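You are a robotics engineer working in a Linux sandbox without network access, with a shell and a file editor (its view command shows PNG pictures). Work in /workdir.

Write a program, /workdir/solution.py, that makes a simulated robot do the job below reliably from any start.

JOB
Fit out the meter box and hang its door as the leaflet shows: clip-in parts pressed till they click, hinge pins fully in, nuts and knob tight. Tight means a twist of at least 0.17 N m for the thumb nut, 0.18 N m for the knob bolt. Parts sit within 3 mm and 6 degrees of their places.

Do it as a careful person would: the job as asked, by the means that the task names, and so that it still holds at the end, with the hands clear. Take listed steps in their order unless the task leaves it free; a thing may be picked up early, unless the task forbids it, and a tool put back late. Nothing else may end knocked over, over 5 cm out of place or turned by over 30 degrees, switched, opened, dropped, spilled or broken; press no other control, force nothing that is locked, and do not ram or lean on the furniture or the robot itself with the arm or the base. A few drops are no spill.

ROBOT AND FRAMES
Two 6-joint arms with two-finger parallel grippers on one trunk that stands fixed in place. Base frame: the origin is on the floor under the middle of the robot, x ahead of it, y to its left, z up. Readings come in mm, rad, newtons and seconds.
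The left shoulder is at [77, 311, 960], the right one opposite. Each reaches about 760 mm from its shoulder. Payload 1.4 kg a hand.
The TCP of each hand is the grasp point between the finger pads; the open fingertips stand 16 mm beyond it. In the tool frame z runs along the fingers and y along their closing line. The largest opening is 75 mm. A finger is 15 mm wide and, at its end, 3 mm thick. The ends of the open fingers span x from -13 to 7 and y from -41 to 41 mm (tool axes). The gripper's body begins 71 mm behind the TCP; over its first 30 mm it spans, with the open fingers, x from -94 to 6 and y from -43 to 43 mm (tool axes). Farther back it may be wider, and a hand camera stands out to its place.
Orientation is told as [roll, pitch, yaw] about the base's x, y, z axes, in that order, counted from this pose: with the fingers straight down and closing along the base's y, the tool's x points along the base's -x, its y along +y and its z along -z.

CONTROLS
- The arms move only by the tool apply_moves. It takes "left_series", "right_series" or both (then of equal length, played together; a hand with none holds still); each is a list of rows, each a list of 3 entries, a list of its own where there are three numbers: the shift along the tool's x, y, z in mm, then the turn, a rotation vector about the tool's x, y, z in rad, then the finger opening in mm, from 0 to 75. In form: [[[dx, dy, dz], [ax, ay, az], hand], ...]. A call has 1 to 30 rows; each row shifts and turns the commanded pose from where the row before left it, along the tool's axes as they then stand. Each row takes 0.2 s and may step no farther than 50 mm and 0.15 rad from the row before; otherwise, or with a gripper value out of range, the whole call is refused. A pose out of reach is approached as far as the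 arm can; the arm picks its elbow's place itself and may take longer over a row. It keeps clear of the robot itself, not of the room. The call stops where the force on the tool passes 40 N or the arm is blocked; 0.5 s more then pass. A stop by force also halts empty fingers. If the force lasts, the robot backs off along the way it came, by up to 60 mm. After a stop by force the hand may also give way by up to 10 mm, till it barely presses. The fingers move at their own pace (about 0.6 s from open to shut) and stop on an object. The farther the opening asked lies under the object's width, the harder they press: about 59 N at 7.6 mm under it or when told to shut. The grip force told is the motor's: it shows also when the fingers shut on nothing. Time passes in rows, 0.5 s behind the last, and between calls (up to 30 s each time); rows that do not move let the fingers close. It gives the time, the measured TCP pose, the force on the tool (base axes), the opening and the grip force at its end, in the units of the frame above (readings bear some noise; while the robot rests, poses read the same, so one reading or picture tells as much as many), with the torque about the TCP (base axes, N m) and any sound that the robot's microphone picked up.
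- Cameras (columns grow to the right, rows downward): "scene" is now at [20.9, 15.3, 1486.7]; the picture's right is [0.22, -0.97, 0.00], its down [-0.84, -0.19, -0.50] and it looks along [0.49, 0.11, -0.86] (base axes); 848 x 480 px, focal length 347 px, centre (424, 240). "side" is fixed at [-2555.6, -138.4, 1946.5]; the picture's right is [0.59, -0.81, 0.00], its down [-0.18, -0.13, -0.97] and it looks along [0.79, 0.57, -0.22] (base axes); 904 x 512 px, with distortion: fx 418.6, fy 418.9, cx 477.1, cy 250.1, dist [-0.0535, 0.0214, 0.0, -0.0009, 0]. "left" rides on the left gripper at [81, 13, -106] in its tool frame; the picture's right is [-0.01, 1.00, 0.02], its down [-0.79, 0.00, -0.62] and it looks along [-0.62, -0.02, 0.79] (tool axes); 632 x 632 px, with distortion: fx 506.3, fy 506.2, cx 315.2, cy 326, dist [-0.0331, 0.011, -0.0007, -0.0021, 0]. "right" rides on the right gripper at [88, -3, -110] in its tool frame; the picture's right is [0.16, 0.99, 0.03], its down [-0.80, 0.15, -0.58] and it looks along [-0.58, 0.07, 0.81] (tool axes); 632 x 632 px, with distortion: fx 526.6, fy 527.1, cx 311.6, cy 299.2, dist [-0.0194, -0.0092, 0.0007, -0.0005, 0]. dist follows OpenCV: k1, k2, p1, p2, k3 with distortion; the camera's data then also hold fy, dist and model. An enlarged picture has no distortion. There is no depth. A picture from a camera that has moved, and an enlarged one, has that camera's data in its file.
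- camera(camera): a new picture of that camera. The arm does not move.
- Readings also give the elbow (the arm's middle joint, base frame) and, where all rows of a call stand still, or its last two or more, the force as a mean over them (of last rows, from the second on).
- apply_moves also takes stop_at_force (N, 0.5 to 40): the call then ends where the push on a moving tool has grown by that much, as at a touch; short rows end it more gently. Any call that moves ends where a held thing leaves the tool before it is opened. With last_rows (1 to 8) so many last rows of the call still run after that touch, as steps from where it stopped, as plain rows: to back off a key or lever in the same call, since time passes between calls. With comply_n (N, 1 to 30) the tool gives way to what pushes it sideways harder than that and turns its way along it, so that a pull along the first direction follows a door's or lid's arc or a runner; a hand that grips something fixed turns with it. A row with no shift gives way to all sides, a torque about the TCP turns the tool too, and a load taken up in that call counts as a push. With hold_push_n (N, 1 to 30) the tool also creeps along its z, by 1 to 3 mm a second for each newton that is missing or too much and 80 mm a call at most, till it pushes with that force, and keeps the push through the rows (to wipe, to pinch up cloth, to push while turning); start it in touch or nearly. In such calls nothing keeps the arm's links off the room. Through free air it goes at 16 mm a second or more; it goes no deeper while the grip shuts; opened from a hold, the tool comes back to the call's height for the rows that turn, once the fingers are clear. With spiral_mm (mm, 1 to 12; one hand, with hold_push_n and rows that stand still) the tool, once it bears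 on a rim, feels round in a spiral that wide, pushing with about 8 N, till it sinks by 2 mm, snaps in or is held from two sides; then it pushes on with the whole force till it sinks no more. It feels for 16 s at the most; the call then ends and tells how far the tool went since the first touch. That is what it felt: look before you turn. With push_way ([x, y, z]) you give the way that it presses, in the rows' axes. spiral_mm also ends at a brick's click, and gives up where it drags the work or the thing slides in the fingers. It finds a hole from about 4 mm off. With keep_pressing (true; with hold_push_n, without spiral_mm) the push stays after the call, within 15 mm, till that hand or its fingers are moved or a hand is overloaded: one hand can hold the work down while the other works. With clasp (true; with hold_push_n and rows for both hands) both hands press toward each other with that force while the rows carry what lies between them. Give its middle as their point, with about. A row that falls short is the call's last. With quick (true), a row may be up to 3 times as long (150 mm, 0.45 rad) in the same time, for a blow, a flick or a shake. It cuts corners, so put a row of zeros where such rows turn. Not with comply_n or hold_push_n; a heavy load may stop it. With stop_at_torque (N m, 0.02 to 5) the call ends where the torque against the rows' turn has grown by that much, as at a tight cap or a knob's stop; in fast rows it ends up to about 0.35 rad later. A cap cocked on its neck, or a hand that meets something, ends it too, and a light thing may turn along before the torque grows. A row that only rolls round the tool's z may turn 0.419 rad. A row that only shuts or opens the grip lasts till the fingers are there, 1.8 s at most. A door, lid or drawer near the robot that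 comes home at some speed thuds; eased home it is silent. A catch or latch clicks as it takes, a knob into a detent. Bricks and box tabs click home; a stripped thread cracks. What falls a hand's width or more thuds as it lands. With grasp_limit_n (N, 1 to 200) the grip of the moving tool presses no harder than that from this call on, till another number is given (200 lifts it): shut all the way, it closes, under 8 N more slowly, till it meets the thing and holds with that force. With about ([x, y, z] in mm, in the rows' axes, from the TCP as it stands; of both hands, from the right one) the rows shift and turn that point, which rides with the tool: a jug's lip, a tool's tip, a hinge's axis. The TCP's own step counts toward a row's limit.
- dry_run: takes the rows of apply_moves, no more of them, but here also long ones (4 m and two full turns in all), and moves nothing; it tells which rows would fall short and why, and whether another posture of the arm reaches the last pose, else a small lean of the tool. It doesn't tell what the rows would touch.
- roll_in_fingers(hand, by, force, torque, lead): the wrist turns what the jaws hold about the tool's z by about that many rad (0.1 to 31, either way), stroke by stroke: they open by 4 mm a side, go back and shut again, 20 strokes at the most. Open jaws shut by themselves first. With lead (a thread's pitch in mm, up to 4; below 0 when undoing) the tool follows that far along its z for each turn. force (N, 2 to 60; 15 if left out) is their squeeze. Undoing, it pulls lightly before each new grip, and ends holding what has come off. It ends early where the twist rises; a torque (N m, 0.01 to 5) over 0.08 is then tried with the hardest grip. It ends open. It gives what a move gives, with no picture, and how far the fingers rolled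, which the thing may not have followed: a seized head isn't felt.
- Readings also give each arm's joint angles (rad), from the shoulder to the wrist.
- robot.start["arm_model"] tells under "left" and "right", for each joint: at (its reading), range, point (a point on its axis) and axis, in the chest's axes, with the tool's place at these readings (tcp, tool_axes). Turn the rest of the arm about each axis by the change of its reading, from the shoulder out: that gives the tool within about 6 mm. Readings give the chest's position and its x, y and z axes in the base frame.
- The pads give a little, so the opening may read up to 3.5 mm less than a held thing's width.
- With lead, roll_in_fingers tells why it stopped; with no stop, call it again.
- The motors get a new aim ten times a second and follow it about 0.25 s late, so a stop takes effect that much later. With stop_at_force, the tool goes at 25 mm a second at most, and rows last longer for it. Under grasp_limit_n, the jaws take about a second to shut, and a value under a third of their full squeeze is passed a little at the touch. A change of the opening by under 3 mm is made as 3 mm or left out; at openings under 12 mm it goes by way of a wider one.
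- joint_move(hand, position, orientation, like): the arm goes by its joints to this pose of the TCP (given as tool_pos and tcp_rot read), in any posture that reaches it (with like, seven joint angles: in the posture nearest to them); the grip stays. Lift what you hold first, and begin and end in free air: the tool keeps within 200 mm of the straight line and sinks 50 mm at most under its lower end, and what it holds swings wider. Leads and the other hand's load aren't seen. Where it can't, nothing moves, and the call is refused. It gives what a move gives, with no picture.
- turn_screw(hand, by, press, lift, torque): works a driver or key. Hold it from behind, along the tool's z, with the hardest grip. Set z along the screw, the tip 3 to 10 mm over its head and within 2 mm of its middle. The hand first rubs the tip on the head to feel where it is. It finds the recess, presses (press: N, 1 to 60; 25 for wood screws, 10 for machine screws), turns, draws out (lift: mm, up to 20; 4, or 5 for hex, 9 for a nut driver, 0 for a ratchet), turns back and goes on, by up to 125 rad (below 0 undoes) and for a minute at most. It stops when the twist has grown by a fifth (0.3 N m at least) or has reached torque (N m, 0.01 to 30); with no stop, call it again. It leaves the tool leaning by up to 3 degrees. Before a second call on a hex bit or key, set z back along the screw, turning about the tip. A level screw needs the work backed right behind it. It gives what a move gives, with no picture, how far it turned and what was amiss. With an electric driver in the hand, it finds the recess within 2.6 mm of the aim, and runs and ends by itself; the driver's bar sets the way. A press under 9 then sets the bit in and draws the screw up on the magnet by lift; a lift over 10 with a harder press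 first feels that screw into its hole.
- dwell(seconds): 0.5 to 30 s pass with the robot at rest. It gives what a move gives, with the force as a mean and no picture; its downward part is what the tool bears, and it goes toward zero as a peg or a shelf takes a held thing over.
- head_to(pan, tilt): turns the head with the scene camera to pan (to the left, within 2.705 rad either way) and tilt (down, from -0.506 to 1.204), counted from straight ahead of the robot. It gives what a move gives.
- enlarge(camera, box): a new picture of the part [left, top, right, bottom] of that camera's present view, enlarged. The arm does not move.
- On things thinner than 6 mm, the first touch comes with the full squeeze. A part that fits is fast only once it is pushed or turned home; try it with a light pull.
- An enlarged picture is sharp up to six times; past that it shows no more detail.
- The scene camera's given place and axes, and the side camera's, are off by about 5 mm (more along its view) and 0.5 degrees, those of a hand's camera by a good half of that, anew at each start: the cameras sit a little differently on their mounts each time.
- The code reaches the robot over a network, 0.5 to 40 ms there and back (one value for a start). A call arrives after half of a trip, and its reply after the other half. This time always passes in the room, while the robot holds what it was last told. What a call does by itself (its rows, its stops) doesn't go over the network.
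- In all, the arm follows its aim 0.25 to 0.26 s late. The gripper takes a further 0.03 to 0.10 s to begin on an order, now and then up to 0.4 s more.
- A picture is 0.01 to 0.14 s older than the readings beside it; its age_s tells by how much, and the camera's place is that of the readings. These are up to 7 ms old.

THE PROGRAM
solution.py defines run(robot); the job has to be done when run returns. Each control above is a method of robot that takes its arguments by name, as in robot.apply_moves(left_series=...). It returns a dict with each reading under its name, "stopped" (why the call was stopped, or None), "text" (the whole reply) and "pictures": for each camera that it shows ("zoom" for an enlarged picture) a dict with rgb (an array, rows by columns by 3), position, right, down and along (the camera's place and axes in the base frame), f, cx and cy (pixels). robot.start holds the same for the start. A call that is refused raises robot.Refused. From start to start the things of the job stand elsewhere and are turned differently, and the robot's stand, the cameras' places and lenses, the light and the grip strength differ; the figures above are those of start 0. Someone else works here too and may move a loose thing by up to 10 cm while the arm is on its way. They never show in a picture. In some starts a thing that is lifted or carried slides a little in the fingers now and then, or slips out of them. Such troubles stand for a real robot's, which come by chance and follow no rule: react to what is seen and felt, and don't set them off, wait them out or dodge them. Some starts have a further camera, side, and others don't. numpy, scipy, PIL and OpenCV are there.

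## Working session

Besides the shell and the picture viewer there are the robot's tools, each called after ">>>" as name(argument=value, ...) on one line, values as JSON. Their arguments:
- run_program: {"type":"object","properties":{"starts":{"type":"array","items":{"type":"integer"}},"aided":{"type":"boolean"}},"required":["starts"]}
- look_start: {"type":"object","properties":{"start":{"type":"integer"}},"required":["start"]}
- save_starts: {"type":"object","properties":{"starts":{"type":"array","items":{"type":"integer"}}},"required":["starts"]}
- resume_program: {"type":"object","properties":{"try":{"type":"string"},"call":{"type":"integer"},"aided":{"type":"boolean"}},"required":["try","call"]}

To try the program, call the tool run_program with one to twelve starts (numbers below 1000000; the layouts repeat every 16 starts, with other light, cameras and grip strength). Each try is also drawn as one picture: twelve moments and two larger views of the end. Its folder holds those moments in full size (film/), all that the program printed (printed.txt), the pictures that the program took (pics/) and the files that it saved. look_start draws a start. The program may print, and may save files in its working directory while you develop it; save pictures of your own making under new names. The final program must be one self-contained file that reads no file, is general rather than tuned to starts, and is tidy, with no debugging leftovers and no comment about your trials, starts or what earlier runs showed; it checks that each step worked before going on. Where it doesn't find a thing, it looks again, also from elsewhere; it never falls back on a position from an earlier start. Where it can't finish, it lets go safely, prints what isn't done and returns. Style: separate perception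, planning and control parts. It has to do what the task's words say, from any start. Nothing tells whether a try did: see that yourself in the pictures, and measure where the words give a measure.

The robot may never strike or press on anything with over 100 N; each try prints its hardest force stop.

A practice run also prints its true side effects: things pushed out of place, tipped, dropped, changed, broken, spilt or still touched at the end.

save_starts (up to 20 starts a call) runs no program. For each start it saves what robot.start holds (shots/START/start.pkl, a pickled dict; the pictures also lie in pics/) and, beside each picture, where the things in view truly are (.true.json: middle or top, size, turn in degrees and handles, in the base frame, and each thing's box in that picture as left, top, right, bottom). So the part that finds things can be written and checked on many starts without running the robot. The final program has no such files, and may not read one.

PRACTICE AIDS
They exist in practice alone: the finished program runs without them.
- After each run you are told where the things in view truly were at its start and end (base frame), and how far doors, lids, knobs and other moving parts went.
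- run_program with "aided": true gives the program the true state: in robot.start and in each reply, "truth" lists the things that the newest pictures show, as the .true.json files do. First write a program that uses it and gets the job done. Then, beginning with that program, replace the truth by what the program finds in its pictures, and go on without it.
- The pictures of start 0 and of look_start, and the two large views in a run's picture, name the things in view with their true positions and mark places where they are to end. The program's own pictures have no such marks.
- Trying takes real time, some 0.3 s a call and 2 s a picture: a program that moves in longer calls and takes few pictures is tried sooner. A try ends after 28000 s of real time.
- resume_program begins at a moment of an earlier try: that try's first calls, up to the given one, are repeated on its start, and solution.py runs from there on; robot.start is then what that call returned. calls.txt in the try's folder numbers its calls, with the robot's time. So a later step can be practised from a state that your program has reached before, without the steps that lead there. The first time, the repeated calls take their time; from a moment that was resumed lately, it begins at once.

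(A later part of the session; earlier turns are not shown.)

```bash
cd /workdir && wc -l src/*.py exp/*.py tools/*.py
```

```text
   179 src/a_geometry.py
   262 src/b_solids.py
   209 src/c_models.py
   263 src/d_fitting.py
   181 src/e_recognise.py
    99 src/f_calibration.py
   204 src/g_planning.py
   138 src/h_control.py
    38 exp/dev.py
    17 exp/e1.py
    46 exp/e2.py
    48 exp/e3.py
    59 exp/e4.py
    21 tools/a_boxes.py
    24 tools/a_cal.py
    27 tools/a_err.py
    31 tools/a_err2.py
    21 tools/a_fric.py
    33 tools/a_reach.py
    36 tools/c_box.py
    23 tools/c_grip.py
    44 tools/c_grip2.py
    51 tools/c_jig.py
    87 tools/c_parts.py
    37 tools/c_rack.py
    29 tools/c_rest.py
     5 tools/c_scale.py
    27 tools/c_small.py
    67 tools/calib.py
    20 tools/d_box.py
    24 tools/d_find.py
     8 tools/p.py
    13 tools/sheet.py
  2371 total
```

```bash
cd /workdir && cat src/a_geometry.py src/b_solids.py
```

```text
import collections
import functools
import itertools
import math

import cv2
import numpy as np
from scipy import ndimage

# ======================================================================================
# Geometry.  Lengths are in mm, angles in rad; a pose is a 4 x 4 matrix.
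# ======================================================================================

X, Y, Z = np.eye(3)
DEG = math.pi / 180


def norm(v):
    return float(np.linalg.norm(v))


def unit(v):
    v = np.asarray(v, float)
    return v / np.sqrt((v * v).sum(-1, keepdims=True) + 1e-24)


def cross(a, b):
    a, b = np.asarray(a, float), np.asarray(b, float)
    return a[..., [1, 2, 0]] * b[..., [2, 0, 1]] - a[..., [2, 0, 1]] * b[..., [1, 2, 0]]


def wrap(angle, period=2 * math.pi):
    return (angle + period / 2) % period - period / 2


def rot(vector):
    """Rotation matrix of a rotation vector."""
    return cv2.Rodrigues(np.asarray(vector, float))[0]


def rotvec(matrix):
    """Rotation vector of a rotation matrix."""
    m = np.asarray(matrix, float)[:3, :3]
    v = np.array([m[2, 1] - m[1, 2], m[0, 2] - m[2, 0], m[1, 0] - m[0, 1]]) / 2
    sine, cosine = norm(v), (np.trace(m) - 1) / 2
    if cosine < -0.999:
        axis = unit((m + m.T - 2 * cosine * np.eye(3))[np.argmax(np.diag(m))])
        return axis * math.copysign(math.atan2(sine, cosine), axis @ v)
    return v if sine < 1e-9 else v * math.atan2(sine, cosine) / sine


def pose(position=(0, 0, 0), rotation=None):
    t = np.eye(4)
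    t[:3, 3] = position
    if rotation is not None:
        t[:3, :3] = rotation
    return t


def inverse(t):
    return pose(-t[:3, :3].T @ t[:3, 3], t[:3, :3].T)


def apply(t, points):
    return np.asarray(points, float) @ t[:3, :3].T + t[:3, 3]


def shifted(t, offset):
    """The pose moved by an offset given in the outer frame."""
    return pose(t[:3, 3] + offset, t[:3, :3])


def turned(t, vector, about):
    """The pose turned by a rotation vector about a point, both in the outer frame."""
    r = rot(vector)
    return pose(about + r @ (t[:3, 3] - about), r @ t[:3, :3])


def blend(a, b, share):
    turn = rotvec(a[:3, :3].T @ b[:3, :3])
    return pose(a[:3, 3] + share * (b[:3, 3] - a[:3, 3]), a[:3, :3] @ rot(share * turn))


def gap(a, b):
    """Distance and angle between two poses."""
    return norm(a[:3, 3] - b[:3, 3]), norm(rotvec(a[:3, :3].T @ b[:3, :3]))


def yaw_of(t):
    return math.atan2(t[1, 0], t[0, 0])


def swing(a, b):
    """The smallest rotation that takes direction a to direction b."""
    a, b = unit(a), unit(b)
    axis = cross(a, b)
    if norm(axis) < 1e-9 and a @ b < 0:
        return rot(math.pi * unit(cross(a, X if abs(a[0]) < 0.9 else Y)))
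    return rot(unit(axis) * math.atan2(norm(axis), a @ b))


def frame(y_axis, z_axis):
    """Rotation with the given z axis and a y axis as near as can be to the given one."""
    z = unit(z_axis)
    x = unit(cross(y_axis, z))
    return np.column_stack([x, cross(z, x), z])


# ======================================================================================
# Arm kinematics.  Joints are counted alike for both arms, as the right one reads them.
# ======================================================================================

HANDS = ("left", "right")
TOOL_DOWN = np.diag([-1.0, 1.0, -1.0])
ARM_BASE = {"left": np.array([60.0, 300.0, 960.0]), "right": np.array([60.0, -300.0, 960.0])}
JOINT_SIGN = {"left": np.array([-1, 1, 1, 1, -1, -1]), "right": np.ones(6)}
SHOULDER_OUT, UPPER_ARM, FOREARM, FOREARM_BEND, WRIST_LINK = 20.0, 264.0, 252.24, 0.2402, 74.0
TCP_FROM_WRIST = np.array([44.0, 0.0, 166.3])
JOINT_LOW = np.array([-2.58, -1.535, 0.035, -1.535, -1.535, -2.059])
JOINT_HIGH = np.array([2.58, 2.059, 3.054, 1.535, 1.535, 2.059])


def joint_frames(hand, q):
    """Shoulder, elbow, wrist pitch and wrist centre, the six joint axes and the tool's pose."""
    plane = rot(q[0] * Z)
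    out, side = plane[:, 0], plane[:, 1]
    pitch = q[1] + q[2] + q[3]
    points = [ARM_BASE[hand] + SHOULDER_OUT * out]
    for length, angle in ((UPPER_ARM, q[1]), (FOREARM, q[1] + q[2] - FOREARM_BEND), (WRIST_LINK, pitch)):
        points.append(points[-1] + length * (math.sin(angle) * out + math.cos(angle) * Z))
    wrist = plane @ rot(pitch * Y)
    r = wrist @ rot(q[4] * X) @ rot(q[5] * Z)
    axes = np.array([Z, side, side, side, wrist[:, 0], r[:, 2]])
    return np.array(points), axes, pose(points[-1] + r @ TCP_FROM_WRIST, r)


def forward(hand, q):
    return joint_frames(hand, q)[2]


def jacobian(hand, q):
    """Shift of the TCP and turn of the tool, in base axes, for each joint's turn."""
    points, axes, tool = joint_frames(hand, q)
    pivots = np.vstack([ARM_BASE[hand], points, points[-1]])
    return np.vstack([cross(axes, tool[:3, 3] - pivots).T, axes.T])


def solve_joints(hand, tools, offset=np.zeros(6)):
    """Joints for a stack of tool poses, and how far (rad) they and their readings keep from the arm's limits."""
    tools = np.asarray(tools)
    r = tools[..., :3, :3]
    wrist = tools[..., :3, 3] - r @ TCP_FROM_WRIST - ARM_BASE[hand]
    q1 = np.arctan2(wrist[..., 1], wrist[..., 0])
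    c, s = np.cos(q1)[..., None], np.sin(q1)[..., None]
    out, side = c * r[..., 0, :] + s * r[..., 1, :], c * r[..., 1, :] - s * r[..., 0, :]
    pitch = wrap(np.arctan2(out[..., 2], r[..., 2, 2]) - 2.0) + 2.0
    q5 = -np.arcsin(np.clip(side[..., 2], -1, 1))
    q6 = np.arctan2(side[..., 0], side[..., 1])
    far = np.hypot(wrist[..., 0], wrist[..., 1]) - SHOULDER_OUT - WRIST_LINK * np.sin(pitch)
    high = wrist[..., 2] - WRIST_LINK * np.cos(pitch)
    cosine = (far ** 2 + high ** 2 - UPPER_ARM ** 2 - FOREARM ** 2) / (2 * UPPER_ARM * FOREARM)
    bend = np.arccos(np.clip(cosine, -1, 1))
    q2 = np.arctan2(far, high) - np.arctan2(FOREARM * np.sin(bend), UPPER_ARM + FOREARM * np.cos(bend))
    q3 = bend + FOREARM_BEND
    q = np.stack([q1, q2, q3, pitch - q2 - q3, q5, q6], -1)
    stretch = np.where(cosine < 1, bend, -np.sqrt(2 * np.abs(cosine - 1)))
    low, high = JOINT_LOW + np.maximum(offset, 0), JOINT_HIGH + np.minimum(offset, 0)
    return q, np.minimum(np.minimum(q - low, high - q).min(-1), 0.4 * (stretch - max(offset[2], 0)))


def pose_from_reading(position, angles):
    roll, pitch, yaw = angles
    return pose(position, rot(yaw * Z) @ rot(pitch * Y) @ rot(roll * X) @ TOOL_DOWN)


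def angles_of(tool):
    r = tool[:3, :3] @ TOOL_DOWN
    return [math.atan2(r[2, 1], r[2, 2]), -math.asin(np.clip(r[2, 0], -1, 1)), math.atan2(r[1, 0], r[0, 0])]


# ======================================================================================
# Solid models: things are unions of convex pieces, with flat marks drawn on them.
# ======================================================================================

class Piece:
    """A convex solid between two polygons of equal corner count, counter-clockwise from above."""

    def __init__(self, foot, top, colour, smooth=False, bevel=0.0, weight=1.0):
        self.corners = np.vstack([foot, top]).astype(float)
        self.colour, self.smooth, self.bevel, self.weight = colour, smooth, bevel, weight
        n = self.sides = len(foot)
        self.faces = [[i, (i + 1) % n, n + (i + 1) % n, n + i] for i in range(n)]
        self.faces += [list(range(n - 1, -1, -1)), list(range(n, 2 * n))]
        areas = [cross(self.corners[f], np.roll(self.corners[f], -1, 0)).sum(0) for f in self.faces]
        centres = np.array([self.corners[f].mean(0) for f in self.faces])
        normals = unit(areas)
        normals *= np.sign(np.sum(normals * (centres - self.corners.mean(0)), 1))[:, None]
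        self.planes = np.column_stack([normals, -np.sum(normals * centres, 1)])

    def edges(self):
        """Each edge as its two corners, its two faces and whether it shows only in outline."""
        n = self.sides
        for i in range(n):
            j = (i + 1) % n
            yield i, j, i, n, False
            yield n + i, n + j, i, n + 1, False
            yield j, n + j, i, j, self.smooth

    def moved(self, t):
        corners = apply(t, self.corners)
        return Piece(corners[:self.sides], corners[self.sides:], self.colour, self.smooth, self.bevel, self.weight)


class Mark:
    """A label or a hole's mouth: a flat polygon, seen from the side on which it runs counter-clockwise."""

    def __init__(self, corners, colour, weight=1.0):
        self.corners, self.colour, self.weight = np.asarray(corners, float), colour, weight
        self.normal = unit(cross(self.corners, np.roll(self.corners, -1, 0)).sum(0))

    def moved(self, t):
        return Mark(apply(t, self.corners), self.colour, self.weight)


def span(extent):
    return (-extent / 2, extent / 2) if np.isscalar(extent) else tuple(sorted(extent))


def rectangle(x, y, z):
    (x0, x1), (y0, y1) = span(x), span(y)
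    return np.array([[x0, y0, z], [x1, y0, z], [x1, y1, z], [x0, y1, z]], float)


def circle(radius, z, at=(0, 0), sides=20):
    angle = (np.arange(sides) + 0.5) * 2 * math.pi / sides
    return np.column_stack([at[0] + radius * np.cos(angle), at[1] + radius * np.sin(angle), np.full(sides, z)])


def block(x, y, z, colour, **looks):
    """A cuboid; x and y are either a range or a width about zero."""
    return Piece(rectangle(x, y, z[0]), rectangle(x, y, z[1]), colour, **looks)


def drum(radius, z, colour, at=(0, 0), sides=20, smooth=True, **looks):
    """An upright cylinder or prism; with two radii, a cone's stump."""
    lower, upper = (radius, radius) if np.isscalar(radius) else radius
    return Piece(circle(lower, z[0], at, sides), circle(upper, z[1], at, sides), colour, smooth, **looks)


def fence(at, size, wall, z, colour, **looks):
    """Four walls round an opening of the given size."""
    (x0, x1), (y0, y1) = np.add(span(size[0]), at[0]), np.add(span(size[1]), at[1])
    return [block((x0 - wall, x1 + wall), (y0 - wall, y0), z, colour, **looks),
            block((x0 - wall, x1 + wall), (y1, y1 + wall), z, colour, **looks),
            block((x0 - wall, x0), (y0, y1), z, colour, **looks),
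            block((x1, x1 + wall), (y0, y1), z, colour, **looks)]


class Shape:
    """Pieces and marks, with points sampled along those of their edges that can be seen."""

    def __init__(self, items, spacing=2.0):
        self.pieces = [item for item in items if isinstance(item, Piece)]
        self.marks = [item for item in items if isinstance(item, Mark)]
        self.planes = np.vstack([p.planes for p in self.pieces])
        self.first_plane = np.cumsum([0] + [len(p.planes) for p in self.pieces])[:-1]
        self.corners = np.vstack([item.corners for item in self.pieces + self.marks])
        self.low, self.high = self.corners.min(0), self.corners.max(0)
        self.middle = (self.low + self.high) / 2
        self.radius = float(np.linalg.norm(self.corners - self.middle, axis=1).max())
        if spacing:
            self._sample_edges(spacing)

    def distances(self, points):
        """Signed distance (a lower bound) from each point to each piece."""
        heights = points @ self.planes[:, :3].T + self.planes[:, 3]
        return np.maximum.reduceat(heights, self.first_plane, axis=-1)

    def blocks(self, points, eye):
        """Which of the points the shape hides from the eye."""
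        hidden = np.zeros(len(points), bool)
        offset = self.middle - points
        ahead = np.maximum(np.sum(offset * unit(eye - points), 1), 0)
        near = np.flatnonzero(np.sum(offset ** 2, 1) - ahead ** 2 < self.radius ** 2 + 1)
        if len(near):
            start = (self.planes[:, :3] @ points[near].T + (self.planes[:, 3:] + 0.02)).astype(np.float32)
            climb = (self.planes[:, :3] @ eye + self.planes[:, 3]).astype(np.float32)[:, None] - start
            meet = -start / np.where(np.abs(climb) < 1e-6, np.float32(1e-6), climb)
            enter, leave = meet * (climb < 0), np.where(climb < 0, np.float32(1), meet)
            for piece, first in zip(self.pieces, self.first_plane):
                own = slice(first, first + len(piece.planes))
                hidden[near] |= np.maximum(enter[own].max(0), 0) < np.minimum(leave[own].min(0), 1)
        return hidden

    def _sample_edges(self, spacing):
        rows, first = [], 0
        for item in self.pieces + self.marks:
            n = len(item.corners)
            if isinstance(item, Mark):
                edges = [(i, (i + 1) % n, item.normal, item.normal, False, 0.0) for i in range(n)]
            else:
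                edges = [(a, b, item.planes[f, :3], item.planes[g, :3], smooth, item.bevel)
                         for a, b, f, g, smooth in item.edges()]
            for a, b, normal_a, normal_b, smooth, bevel in edges:
                length = norm(item.corners[a] - item.corners[b])
                count = max(1, round(length / spacing))
                weight = item.weight * min(1.0, 2 * length / spacing)
                rows += [(first + a, first + b, (k + 0.5) / count, *normal_a, *normal_b, smooth, bevel, weight)
                         for k in range(count) if weight and bevel < length * min(k + 0.5, count - k - 0.5) / count]
            first += n
        rows = np.array(rows, float)
        ends, share = rows[:, :2].astype(int), rows[:, 2:3]
        points = self.corners[ends[:, 0]] * (1 - share) + self.corners[ends[:, 1]] * share
        keep, creases = self._real_edges(points, rows[:, 3:6], rows[:, 6:9])
        self.ends, self.share, self.points = ends[keep], share[keep], points[keep]
        self.tangents = unit(self.corners[self.ends[:, 1]] - self.corners[self.ends[:, 0]])
        self.normal_a, self.normal_b = rows[keep, 3:6], rows[keep, 6:9]
        self.smooth, self.bevel, self.weight = rows[keep, 9] > 0, rows[keep, 10], rows[keep, 11]
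        self.crease = creases[keep]

    def _real_edges(self, points, normal_a, normal_b):
        """Drops edges that are buried, or that only join flush faces of one colour; flags inside corners."""
        cosine = np.sum(normal_a * normal_b, 1, keepdims=True)
        along_a, along_b = unit(cosine * normal_a - normal_b), unit(cosine * normal_b - normal_a)
        colours = np.array([p.colour for p in self.pieces] + [""])

        def colour_at(offset):
            distances = self.distances(points + offset)
            return colours[np.where(distances.min(1) < 0, distances.argmin(1), -1)]

        own = colour_at(-0.03 * (normal_a + normal_b))
        on_a, on_b = colour_at(0.1 * along_a + 0.01 * normal_a), colour_at(0.1 * along_b + 0.01 * normal_b)
        covered = (on_a != "")[:, None]
        beyond, outward = np.where(covered, -along_b, -along_a), np.where(covered, normal_b, normal_a)
        under, over = colour_at(0.1 * beyond - 0.01 * outward), colour_at(0.1 * beyond + 0.01 * outward)
        joint = (on_a != "") != (on_b != "")
        mark = cosine[:, 0] > 0.9999
        keep = mark | ~((on_a != "") & (on_b != "") | joint & (under == own) & (over == ""))
        return keep, joint & (over != "") & ~mark


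class Body:
    """A shape at a pose and scale."""

    def __init__(self, shape, place, scale=1.0):
        self.shape, self.pose, self.scale = shape, place, scale

    def at(self, place):
        return Body(self.shape, place, self.scale)

    def world(self, points):
        return apply(self.pose, np.asarray(points, float) * self.scale)

    def place(self, local):
        """The pose in the room of a pose given in the shape's own measures."""
        return pose(self.world(local[:3, 3]), self.pose[:3, :3] @ local[:3, :3])

    def local(self, points):
        return (np.asarray(points, float) - self.pose[:3, 3]) @ self.pose[:3, :3] / self.scale

    @property
    def middle(self):
        return self.world(self.shape.middle)

    @property
    def radius(self):
        return self.shape.radius * self.scale

    @property
    def corners(self):
        return self.world(self.shape.corners)

    def distance(self, points):
        return self.shape.distances(self.local(points)).min(-1) * self.scale

    def hides(self, points, eye):
        return self.shape.blocks(self.local(points), self.local(eye))

    def visible_edges(self, eye, limit=math.inf):
        """Indices, positions and weights of the edge samples that show from the eye."""
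        s = self.shape
        eye = self.local(eye)
        rays = unit(eye - s.points)
        face_a, face_b = np.sum(rays * s.normal_a, 1), np.sum(rays * s.normal_b, 1)
        outline = ((face_a > 0) != (face_b > 0)) & ~s.crease
        index = np.flatnonzero(np.where(s.smooth, outline, np.maximum(face_a, face_b) > 0.03))
        index = index[thin_out(len(index), limit)]
        index = index[~s.blocks(s.points[index], eye)]
        both = s.normal_a[index] + s.normal_b[index]
        across = unit(cross(rays[index], s.tangents[index]))
        across *= np.sign(np.sum(across * both, 1))[:, None]
        bulge = np.where(outline[index, None], across, unit(both)) - both
        points = s.points[index] + (s.bevel * ~s.crease)[index, None] * bulge
        soft = (s.bevel[index] > 0) & ~outline[index]
        return index, self.world(points), s.weight[index] * np.where(soft | s.crease[index], 0.4, 1.0)



def paint(canvas, points, value):
    """Fills the convex outline of some points, given in pixels."""
    outline = cv2.convexHull(np.rint(np.clip(points, -1e4, 1e4) * 8).astype(np.int32))
    cv2.fillConvexPoly(canvas, outline, value, cv2.LINE_4, 3)


def layers(bodies, marks=False):
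    """The bodies' pieces with their corners in the room, the lowest first."""
    items = [(item, body.world(item.corners)) for body in bodies
             for item in body.shape.pieces + (body.shape.marks if marks else [])]
    return sorted(items, key=lambda pair: round(pair[1][:, 2].max() + 0.5 * isinstance(pair[0], Mark), 2))


class Relief:
    """The height of whatever is uppermost, on a millimetre grid over the bench."""

    CORNER, SIZE = np.array([100, -800]), (900, 1700)

    def __init__(self, bench, bodies):
        self.bench = bench
        heights = np.zeros(self.SIZE, np.int16)
        for _, corners in layers(bodies):
            paint(heights, (corners[:, :2] - self.CORNER)[:, ::-1], round(10 * (corners[:, 2].max() - bench)))
        self._grown = {0: heights}

    def grown(self, margin):
        """The heights with everything widened (or narrowed) by a whole number of millimetres."""
        if margin not in self._grown:
            nearest = max(m for m in self._grown if 0 <= m <= max(margin, 0))
            change, steps = cv2.dilate if margin > 0 else cv2.erode, abs(margin - nearest)
            square = round(0.41 * abs(margin)) - round(0.41 * nearest)
            cross = cv2.getStructuringElement(cv2.MORPH_CROSS, (3, 3))
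            self._grown[margin] = change(change(self._grown[nearest], None, iterations=square), cross,
                                         iterations=steps - square)
        return self._grown[margin]

    def cells(self, points):
        row = np.clip(points[..., 0] + (0.5 - self.CORNER[0]), 0, self.SIZE[0] - 1).astype(np.int32)
        column = np.clip(points[..., 1] + (0.5 - self.CORNER[1]), 0, self.SIZE[1] - 1).astype(np.int32)
        return row * self.SIZE[1] + column

    def height(self, points, margin=0):
        return self.bench + self.grown(margin).ravel()[self.cells(np.asarray(points))] / 10
```

```bash
cd /workdir && cat src/c_models.py
```

```text
# ======================================================================================
# The kit's parts at full size (a kit is some percent larger or smaller as a whole).
# Each part's frame has the box's axes once it is fitted: x right, y back, z up.
# ======================================================================================

ALONG_X = pose(rotation=rot(Y * math.pi / 2))
BENCH_TOP, BOARD_TOP, FLOOR, RAIL_TOP, RIM = -25.8, -11.7, 2.3, 7.8, 59.9
BOARD_X, BOARD_Y, BENCH_FRONT = (-459.6, 459.6), (-195.2, 154.4), -231.0
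STUDS = ((-92.0, -10.0), (92.0, -10.0))
CABLE_HOLES, EARTH_HOLE = ((-88.0, -67.0), (88.0, -67.0)), (-42.0, -67.0)
KNOB_HOLE, HINGE_Y, HINGE_Z, HINGE_END = (0.0, -83.0), 112.0, 62.0, 134.0
RACK = np.array([-381.8, -141.35, BOARD_TOP])
PINS_IN_RACK = [pose(RACK + (30.5, y, 21.8), rot(-Y * math.pi / 2)) for y in (-24, 24)]
KNOB_IN_RACK = pose(RACK + (59.0, 0.0, 12.2), rot(Z * math.pi / 8))
FUSE_BASES = ((30.8, 25.5), (62.8, 25.5), (94.8, 25.5))
SWITCH_FRAME, METER_FRAME, LINK_FRAME = (-89.1, 26.5), (-29.05, 2.4), (36.75, -37.55)
CUT_OUT, DOOR_TOP = (-29.0, 45.9), 13.55


def box_items():
    items = fence((0, 0), (260.8, 200.8), 1.6, (FLOOR, RIM), "steel") + [block(264, 204, (0, FLOOR), "steel")]
    items += [block(228.3, (y - 6.6, y + 6.6), (FLOOR, RAIL_TOP), "steel", weight=0.5) for y in (-10.1, 67.5)]
    items += [drum(2.9, (RAIL_TOP, 22.0), "steel", at, 12) for at in STUDS]
    items += [Mark(circle(8.3, FLOOR, at), "hole") for at in CABLE_HOLES]
    items += [Mark(circle(5.8, FLOOR, EARTH_HOLE), "hole"), Mark(circle(3.1, RIM + 0.2, KNOB_HOLE, 12), "hole"),
              block(22.2, (-100.4, -73.0), (53.0, RIM + 0.2), "steel")]
    for side, ends in itertools.product((-1, 1), ((92.0, 104.0), (122.0, HINGE_END))):
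        items.append(drum(5.25, sorted(side * np.array(ends)), "steel", (-HINGE_Z, HINGE_Y), 16).moved(ALONG_X))
    return items


def board_items():
    items = [block(BOARD_X, BOARD_Y, (BENCH_TOP, BOARD_TOP), "wood")]
    for side in (-1, 1):
        for x, y in (((107, 151), (-108, -102)), ((132, 151), (-102, -81)), ((132, 151), (82, 110))):
            items.append(block(side * np.array(x), y, (BOARD_TOP, 7), "iron", weight=0))
    return items


def rack_items():
    items = [block((-42.8, 76.6), 83.5, (0, 7.7), "wood"), block((45, 73), 28, (7.7, 26.2), "wood")]
    for y in (-24, 24):
        items += [block((-9, 23), (y - 9, y + 9), (7.7, 19.8), "wood"),
                  block((-9, 23), (y - 9, y - 2.4), (19.8, 24), "wood"),
                  block((-9, 23), (y + 2.4, y + 9), (19.8, 24), "wood"),
                  block((-28, -16.7), (y - 2.7, y + 2.7), (7.7, 16.3), "wood")]
    return [item.moved(pose(RACK)) for item in items]


def fuse_board_items():
    items = [block(240, 123, (0, 4.1), "brown", bevel=0.5)]
    items += [Mark(circle(3.55, 4.1, (x, -37.5), 12), "hole") for x, _ in STUDS]
    for at, size in ((SWITCH_FRAME, (18.7, 54.9)), (METER_FRAME, (52.7, 92.7)), (LINK_FRAME, (44.7, 16.8))):
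        items += fence(at, size, 3.0, (4.1, 9.1), "black")
    for at in FUSE_BASES:
        items += fence(at, (14.55, 42.5), 4.85, (4.1, 19.0), "white")
    return items


def door_items():
    x, y = CUT_OUT
    items = [block(271.3, 211.3, (0, DOOR_TOP), "steel"), block(68, (-17, -7), (33, 41.5), "steel", bevel=1.5),
             Mark(rectangle((x - 23.75, x + 23.75), (y - 18.75, y + 18.75), DOOR_TOP), "hole"),
             Mark(rectangle((31.7, 88.6), (27.3, 64.4), DOOR_TOP), "yellow"),
             Mark(circle(4.25, DOOR_TOP, KNOB_HOLE, 12), "hole")]
    for side in (-1, 1):
        strap = sorted((side * 105.2, side * 120.7))
        items += [block((side * 26, side * 34), (-17, -7), (DOOR_TOP, 33), "steel", bevel=1.0),
                  block(strap, (85.3, 107.5), (DOOR_TOP, DOOR_TOP + 1.6), "steel"),
                  drum(5.25, strap, "steel", (-13.0, HINGE_Y), 16).moved(ALONG_X)]
    return items


def meter_items():
    return [block(51.8, 92, (0, 7.9), "black", bevel=0.8), block(51.5, (-14.9, 46), (7.9, 34.3), "black", bevel=2.0),
            block(42.9, (-42.9, -20), (7.9, 18.2), "black", bevel=0.7),
            Mark(rectangle(44.5, (-14.3, 42.0), 34.3), "white"), Mark(rectangle(37.2, (19.8, 34.65), 34.3), "ink"),
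            *(Mark(circle(3.0, 18.2, (x, -31.3), 12), "brass") for x in (-15, -5, 5, 15))]


def grommet_items(radius, colour):
    spigot, recess = radius - 5.0, radius - 6.5
    return [drum((spigot - 1.3, spigot), (0, 1.6), colour, weight=0.6), drum(spigot, (1.6, 5.5), colour, weight=0.6),
            drum(radius, (5.5, 14.0), colour), drum((radius, recess), (14.0, 17.0), colour, weight=0.6)]


def nut_items():
    return [drum(7.0, (0, 6.0), "brass"), drum(11.6, (6.0, 16.0), "brass", sides=12),
            Mark(circle(3.1, 16.0), "hole"), Mark(circle(3.1, 0.0)[::-1], "hole")]


def carrier_items():
    return [block(14, 42, (0, 11.3), "white", bevel=0.6), block(14, 42, (11.3, 16.9), "ivory", bevel=1.5),
            block(11, 30, (16.9, 31), "white", bevel=2.6)]


def link_items():
    return [block(44, 15.8, (0, 8.2), "black", bevel=1.0), block(39.8, 11.2, (8.2, 19.1), "brass", bevel=0.5),
            *(Mark(circle(3.25, 19.1, (x, 0), 12), "screw") for x in (-13, 0, 13))]


def switch_items():
    return [block(17.9, 54, (0, 23.9), "white", bevel=0.7), block(17.9, 28, (23.9, 33.1), "white", bevel=0.7),
            block(12, 5.8, (33.1, 39), "red", bevel=1.0)]


def pin_items():
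    return [drum((0.4, 2.0), (0, 4.5), "steel", sides=12), drum(2.0, (4.5, 43.5), "steel", sides=12),
            drum(5.5, (43.5, 61.0), "steel")]


def window_items():
    return [*fence((0, 0), (40, 30), 3.4, (0, 4.0), "black"), *fence((0, 0), (40, 30), 8.0, (4.0, 12.7), "black")]


def knob_items():
    return [drum(15.0, (20.5, 32.0), "black", sides=8, smooth=False, bevel=0.5), drum(8.0, (14.0, 20.5), "black"),
            drum(2.8, (0, 14.0), "steel", sides=12)]


BOX, BOARD, RACK_SHAPE = Shape(box_items(), 3.0), Shape(board_items(), 8.0), Shape(rack_items())
UP, DOWN, ON_X, ON_Y = [np.eye(3)], [rot(X * math.pi)], [rot(Y * math.pi / 2)], [rot(X * math.pi / 2)]


class Kind:
    """A sort of part.

    `colour` tells it from the bench, `rests` are the ways it can lie, `folds` counts the turns about z that
    leave it alike, `holds` are the pairs of faces to take it by, and `weight` is in newtons.
    """

    def __init__(self, name, items, colour, rests, folds, holds, weight=0.2):
        self.name, self.colour, self.rests, self.holds, self.weight = name, colour, rests, holds, weight
        self.round, self.large = folds >= 8, Shape(items, 0).radius > 100
        self.shape = Shape(items, 3.0 if self.large else 1.5)
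        self.alike = np.array([pose(rotation=rot(Z * 2 * math.pi * k / folds)) for k in range(folds)])


Hold = collections.namedtuple("Hold", "across width length z at", defaults=[(0, 0)])

CABLE_GROMMET = Kind("cable grommet", grommet_items(13.0, "black"), "black", UP + ON_X + DOWN, 24,
                     [Hold(X, 25.7, 9, (5.5, 14))])
EARTH_GROMMET = Kind("earth grommet", grommet_items(10.6, "green"), "green", UP + ON_X + DOWN, 24,
                     [Hold(X, 21.0, 9, (5.5, 14))])
FUSE_BOARD = Kind("fuse board", fuse_board_items(), "brown", UP, 1,
                  [Hold(Y, 52.2, 24, (4.1, 19), FUSE_BASES[0]), Hold(X, 4.85, 36, (9, 19), (21.1, 23)),
                   Hold(X, 36.85, 36, (9, 19), (37.1, 23))], 2.0)
NUT = Kind("thumb nut", nut_items(), "brass", UP + ON_X + DOWN, 12, [Hold(X, 22.5, 9, (6, 16))])
CARRIER = Kind("fuse carrier", carrier_items(), "white", UP + ON_X + DOWN + ON_Y, 2,
               [Hold(X, 11, 27, (18, 30)), Hold(Y, 30, 9, (18, 30)), Hold(Y, 42, 13, (0, 16)), Hold(X, 14, 40, (0, 16))])
LINK = Kind("neutral link", link_items(), "brass", UP + ON_Y + DOWN, 2,
            [Hold(Y, 11.2, 39, (8.2, 19)), Hold(X, 39.8, 11, (8.2, 19))], 0.4)
SWITCH = Kind("main switch", switch_items(), "white", UP + ON_X + ON_Y, 2,
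              [Hold(X, 17.9, 28, (15, 33)), Hold(Y, 54, 17, (8, 23.9)), Hold(Y, 28, 17, (23.9, 33))], 0.5)
METER = Kind("electric meter", meter_items(), "black", UP + ON_X + [ON_X[0].T], 1,
             [Hold(X, 51.5, 44, (12, 33), (0, 7)), Hold(Y, 60.9, 44, (19, 33), (0, 15.5))], 1.5)
COVER = Kind("terminal cover", [block(48.6, 28.6, (0, 15.9), "yellow", bevel=0.6)], "yellow", UP + ON_Y, 2,
             [Hold(X, 48.6, 28, (2, 15.9)), Hold(Y, 28.6, 48, (2, 15.9))])
DOOR = Kind("case door", door_items(), "steel", UP, 1, [Hold(Y, 10, 50, (33, 41.5), (0, -12))], 4.0)
PIN = Kind("hinge pin", pin_items(), "steel", [rot(Y * 85 * DEG)], 24, [Hold(X, 10.9, 7, (43.5, 61))])
KNOB = Kind("knob bolt", knob_items(), "black", DOWN + [rot(Y * 62 * DEG)] + ON_X, 8, [Hold(X, 27.7, 11, (20.5, 32))])
WINDOW = Kind("sight window", window_items(), "black", UP + DOWN, 2,
              [Hold(X, 56, 45, (4, 12.7)), Hold(Y, 46, 55, (4, 12.7))])


# ======================================================================================
# The gripper, in the tool's frame.
# ======================================================================================

FINGER_FRONT = 6.0
FINGER_SECTIONS = (  # z, x of the back edge, then the inner and outer face's distance from the opening
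    (15.0, -6.2, -0.2, 2.55), (-11.5, -29.8, 0.7, 7.3), (-37.0, -54.3, 2.75, 17.9),
    (-51.0, -94.0, 4.0, 23.0), (-65.0, -94.0, 4.0, 24.0))


def finger_rings(opening, side):
    return [rectangle((back, FINGER_FRONT), (side * (opening / 2 + inner), side * (opening / 2 + outer)), z)
            for z, back, inner, outer in FINGER_SECTIONS]


@functools.lru_cache(maxsize=64)
def gripper_shape(opening):
    """What the gripper hides from a camera, and the outline of its fingers."""
    items = [block((-88, 7), 120, (-85, -64), "dark", weight=0), drum(29, (-200, -85), "dark", (-44, 0), 8, weight=0)]
    for side in (-1, 1):
        rings = finger_rings(opening, side)
        items += [Piece(rings[k + 1], rings[k], "dark", weight=float(k < 2)) for k in range(4)]
    shape = Shape(items, 1.5)
    shape.smooth[:] = True
    return shape


@functools.lru_cache(maxsize=256)
def gripper_balls(opening, camera):
    """Balls (x, y, z, radius) that cover the gripper and its camera, for checking clearances."""
    balls = []
    for side in (-1, 1):
        rings = finger_rings(opening, side)
        for k, (step, radius) in enumerate(((3.5, 0.0), (6.5, 1.0), (12.0, 3.0), (16.0, 4.0))):
            for share in np.arange(0, 1, step / (rings[k][0, 2] - rings[k + 1][0, 2])):
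                ring = rings[k] + share * (rings[k + 1] - rings[k])
                for a, b in zip(ring, np.roll(ring, -1, 0)):
                    count = math.ceil(norm(b - a) / (2 * step))
                    balls += [(*(a + (b - a) * i / count), radius) for i in range(count)]
    balls += [(x, y, -75, 13) for x in (-80, -60, -40, -20, -2) for y in (-33, -11, 11, 33)]
    balls += [(-44, 0, z, 33) for z in (-100, -125, -150, -175)] + [(-78, 0, -95, 22), (*camera, 17)]
    balls += [(*(np.array([-15, 0, camera[2]]) * (1 - t) + np.array(camera) * t), 8) for t in np.arange(0.1, 1, 0.1)]
    return np.array(balls, float)
```

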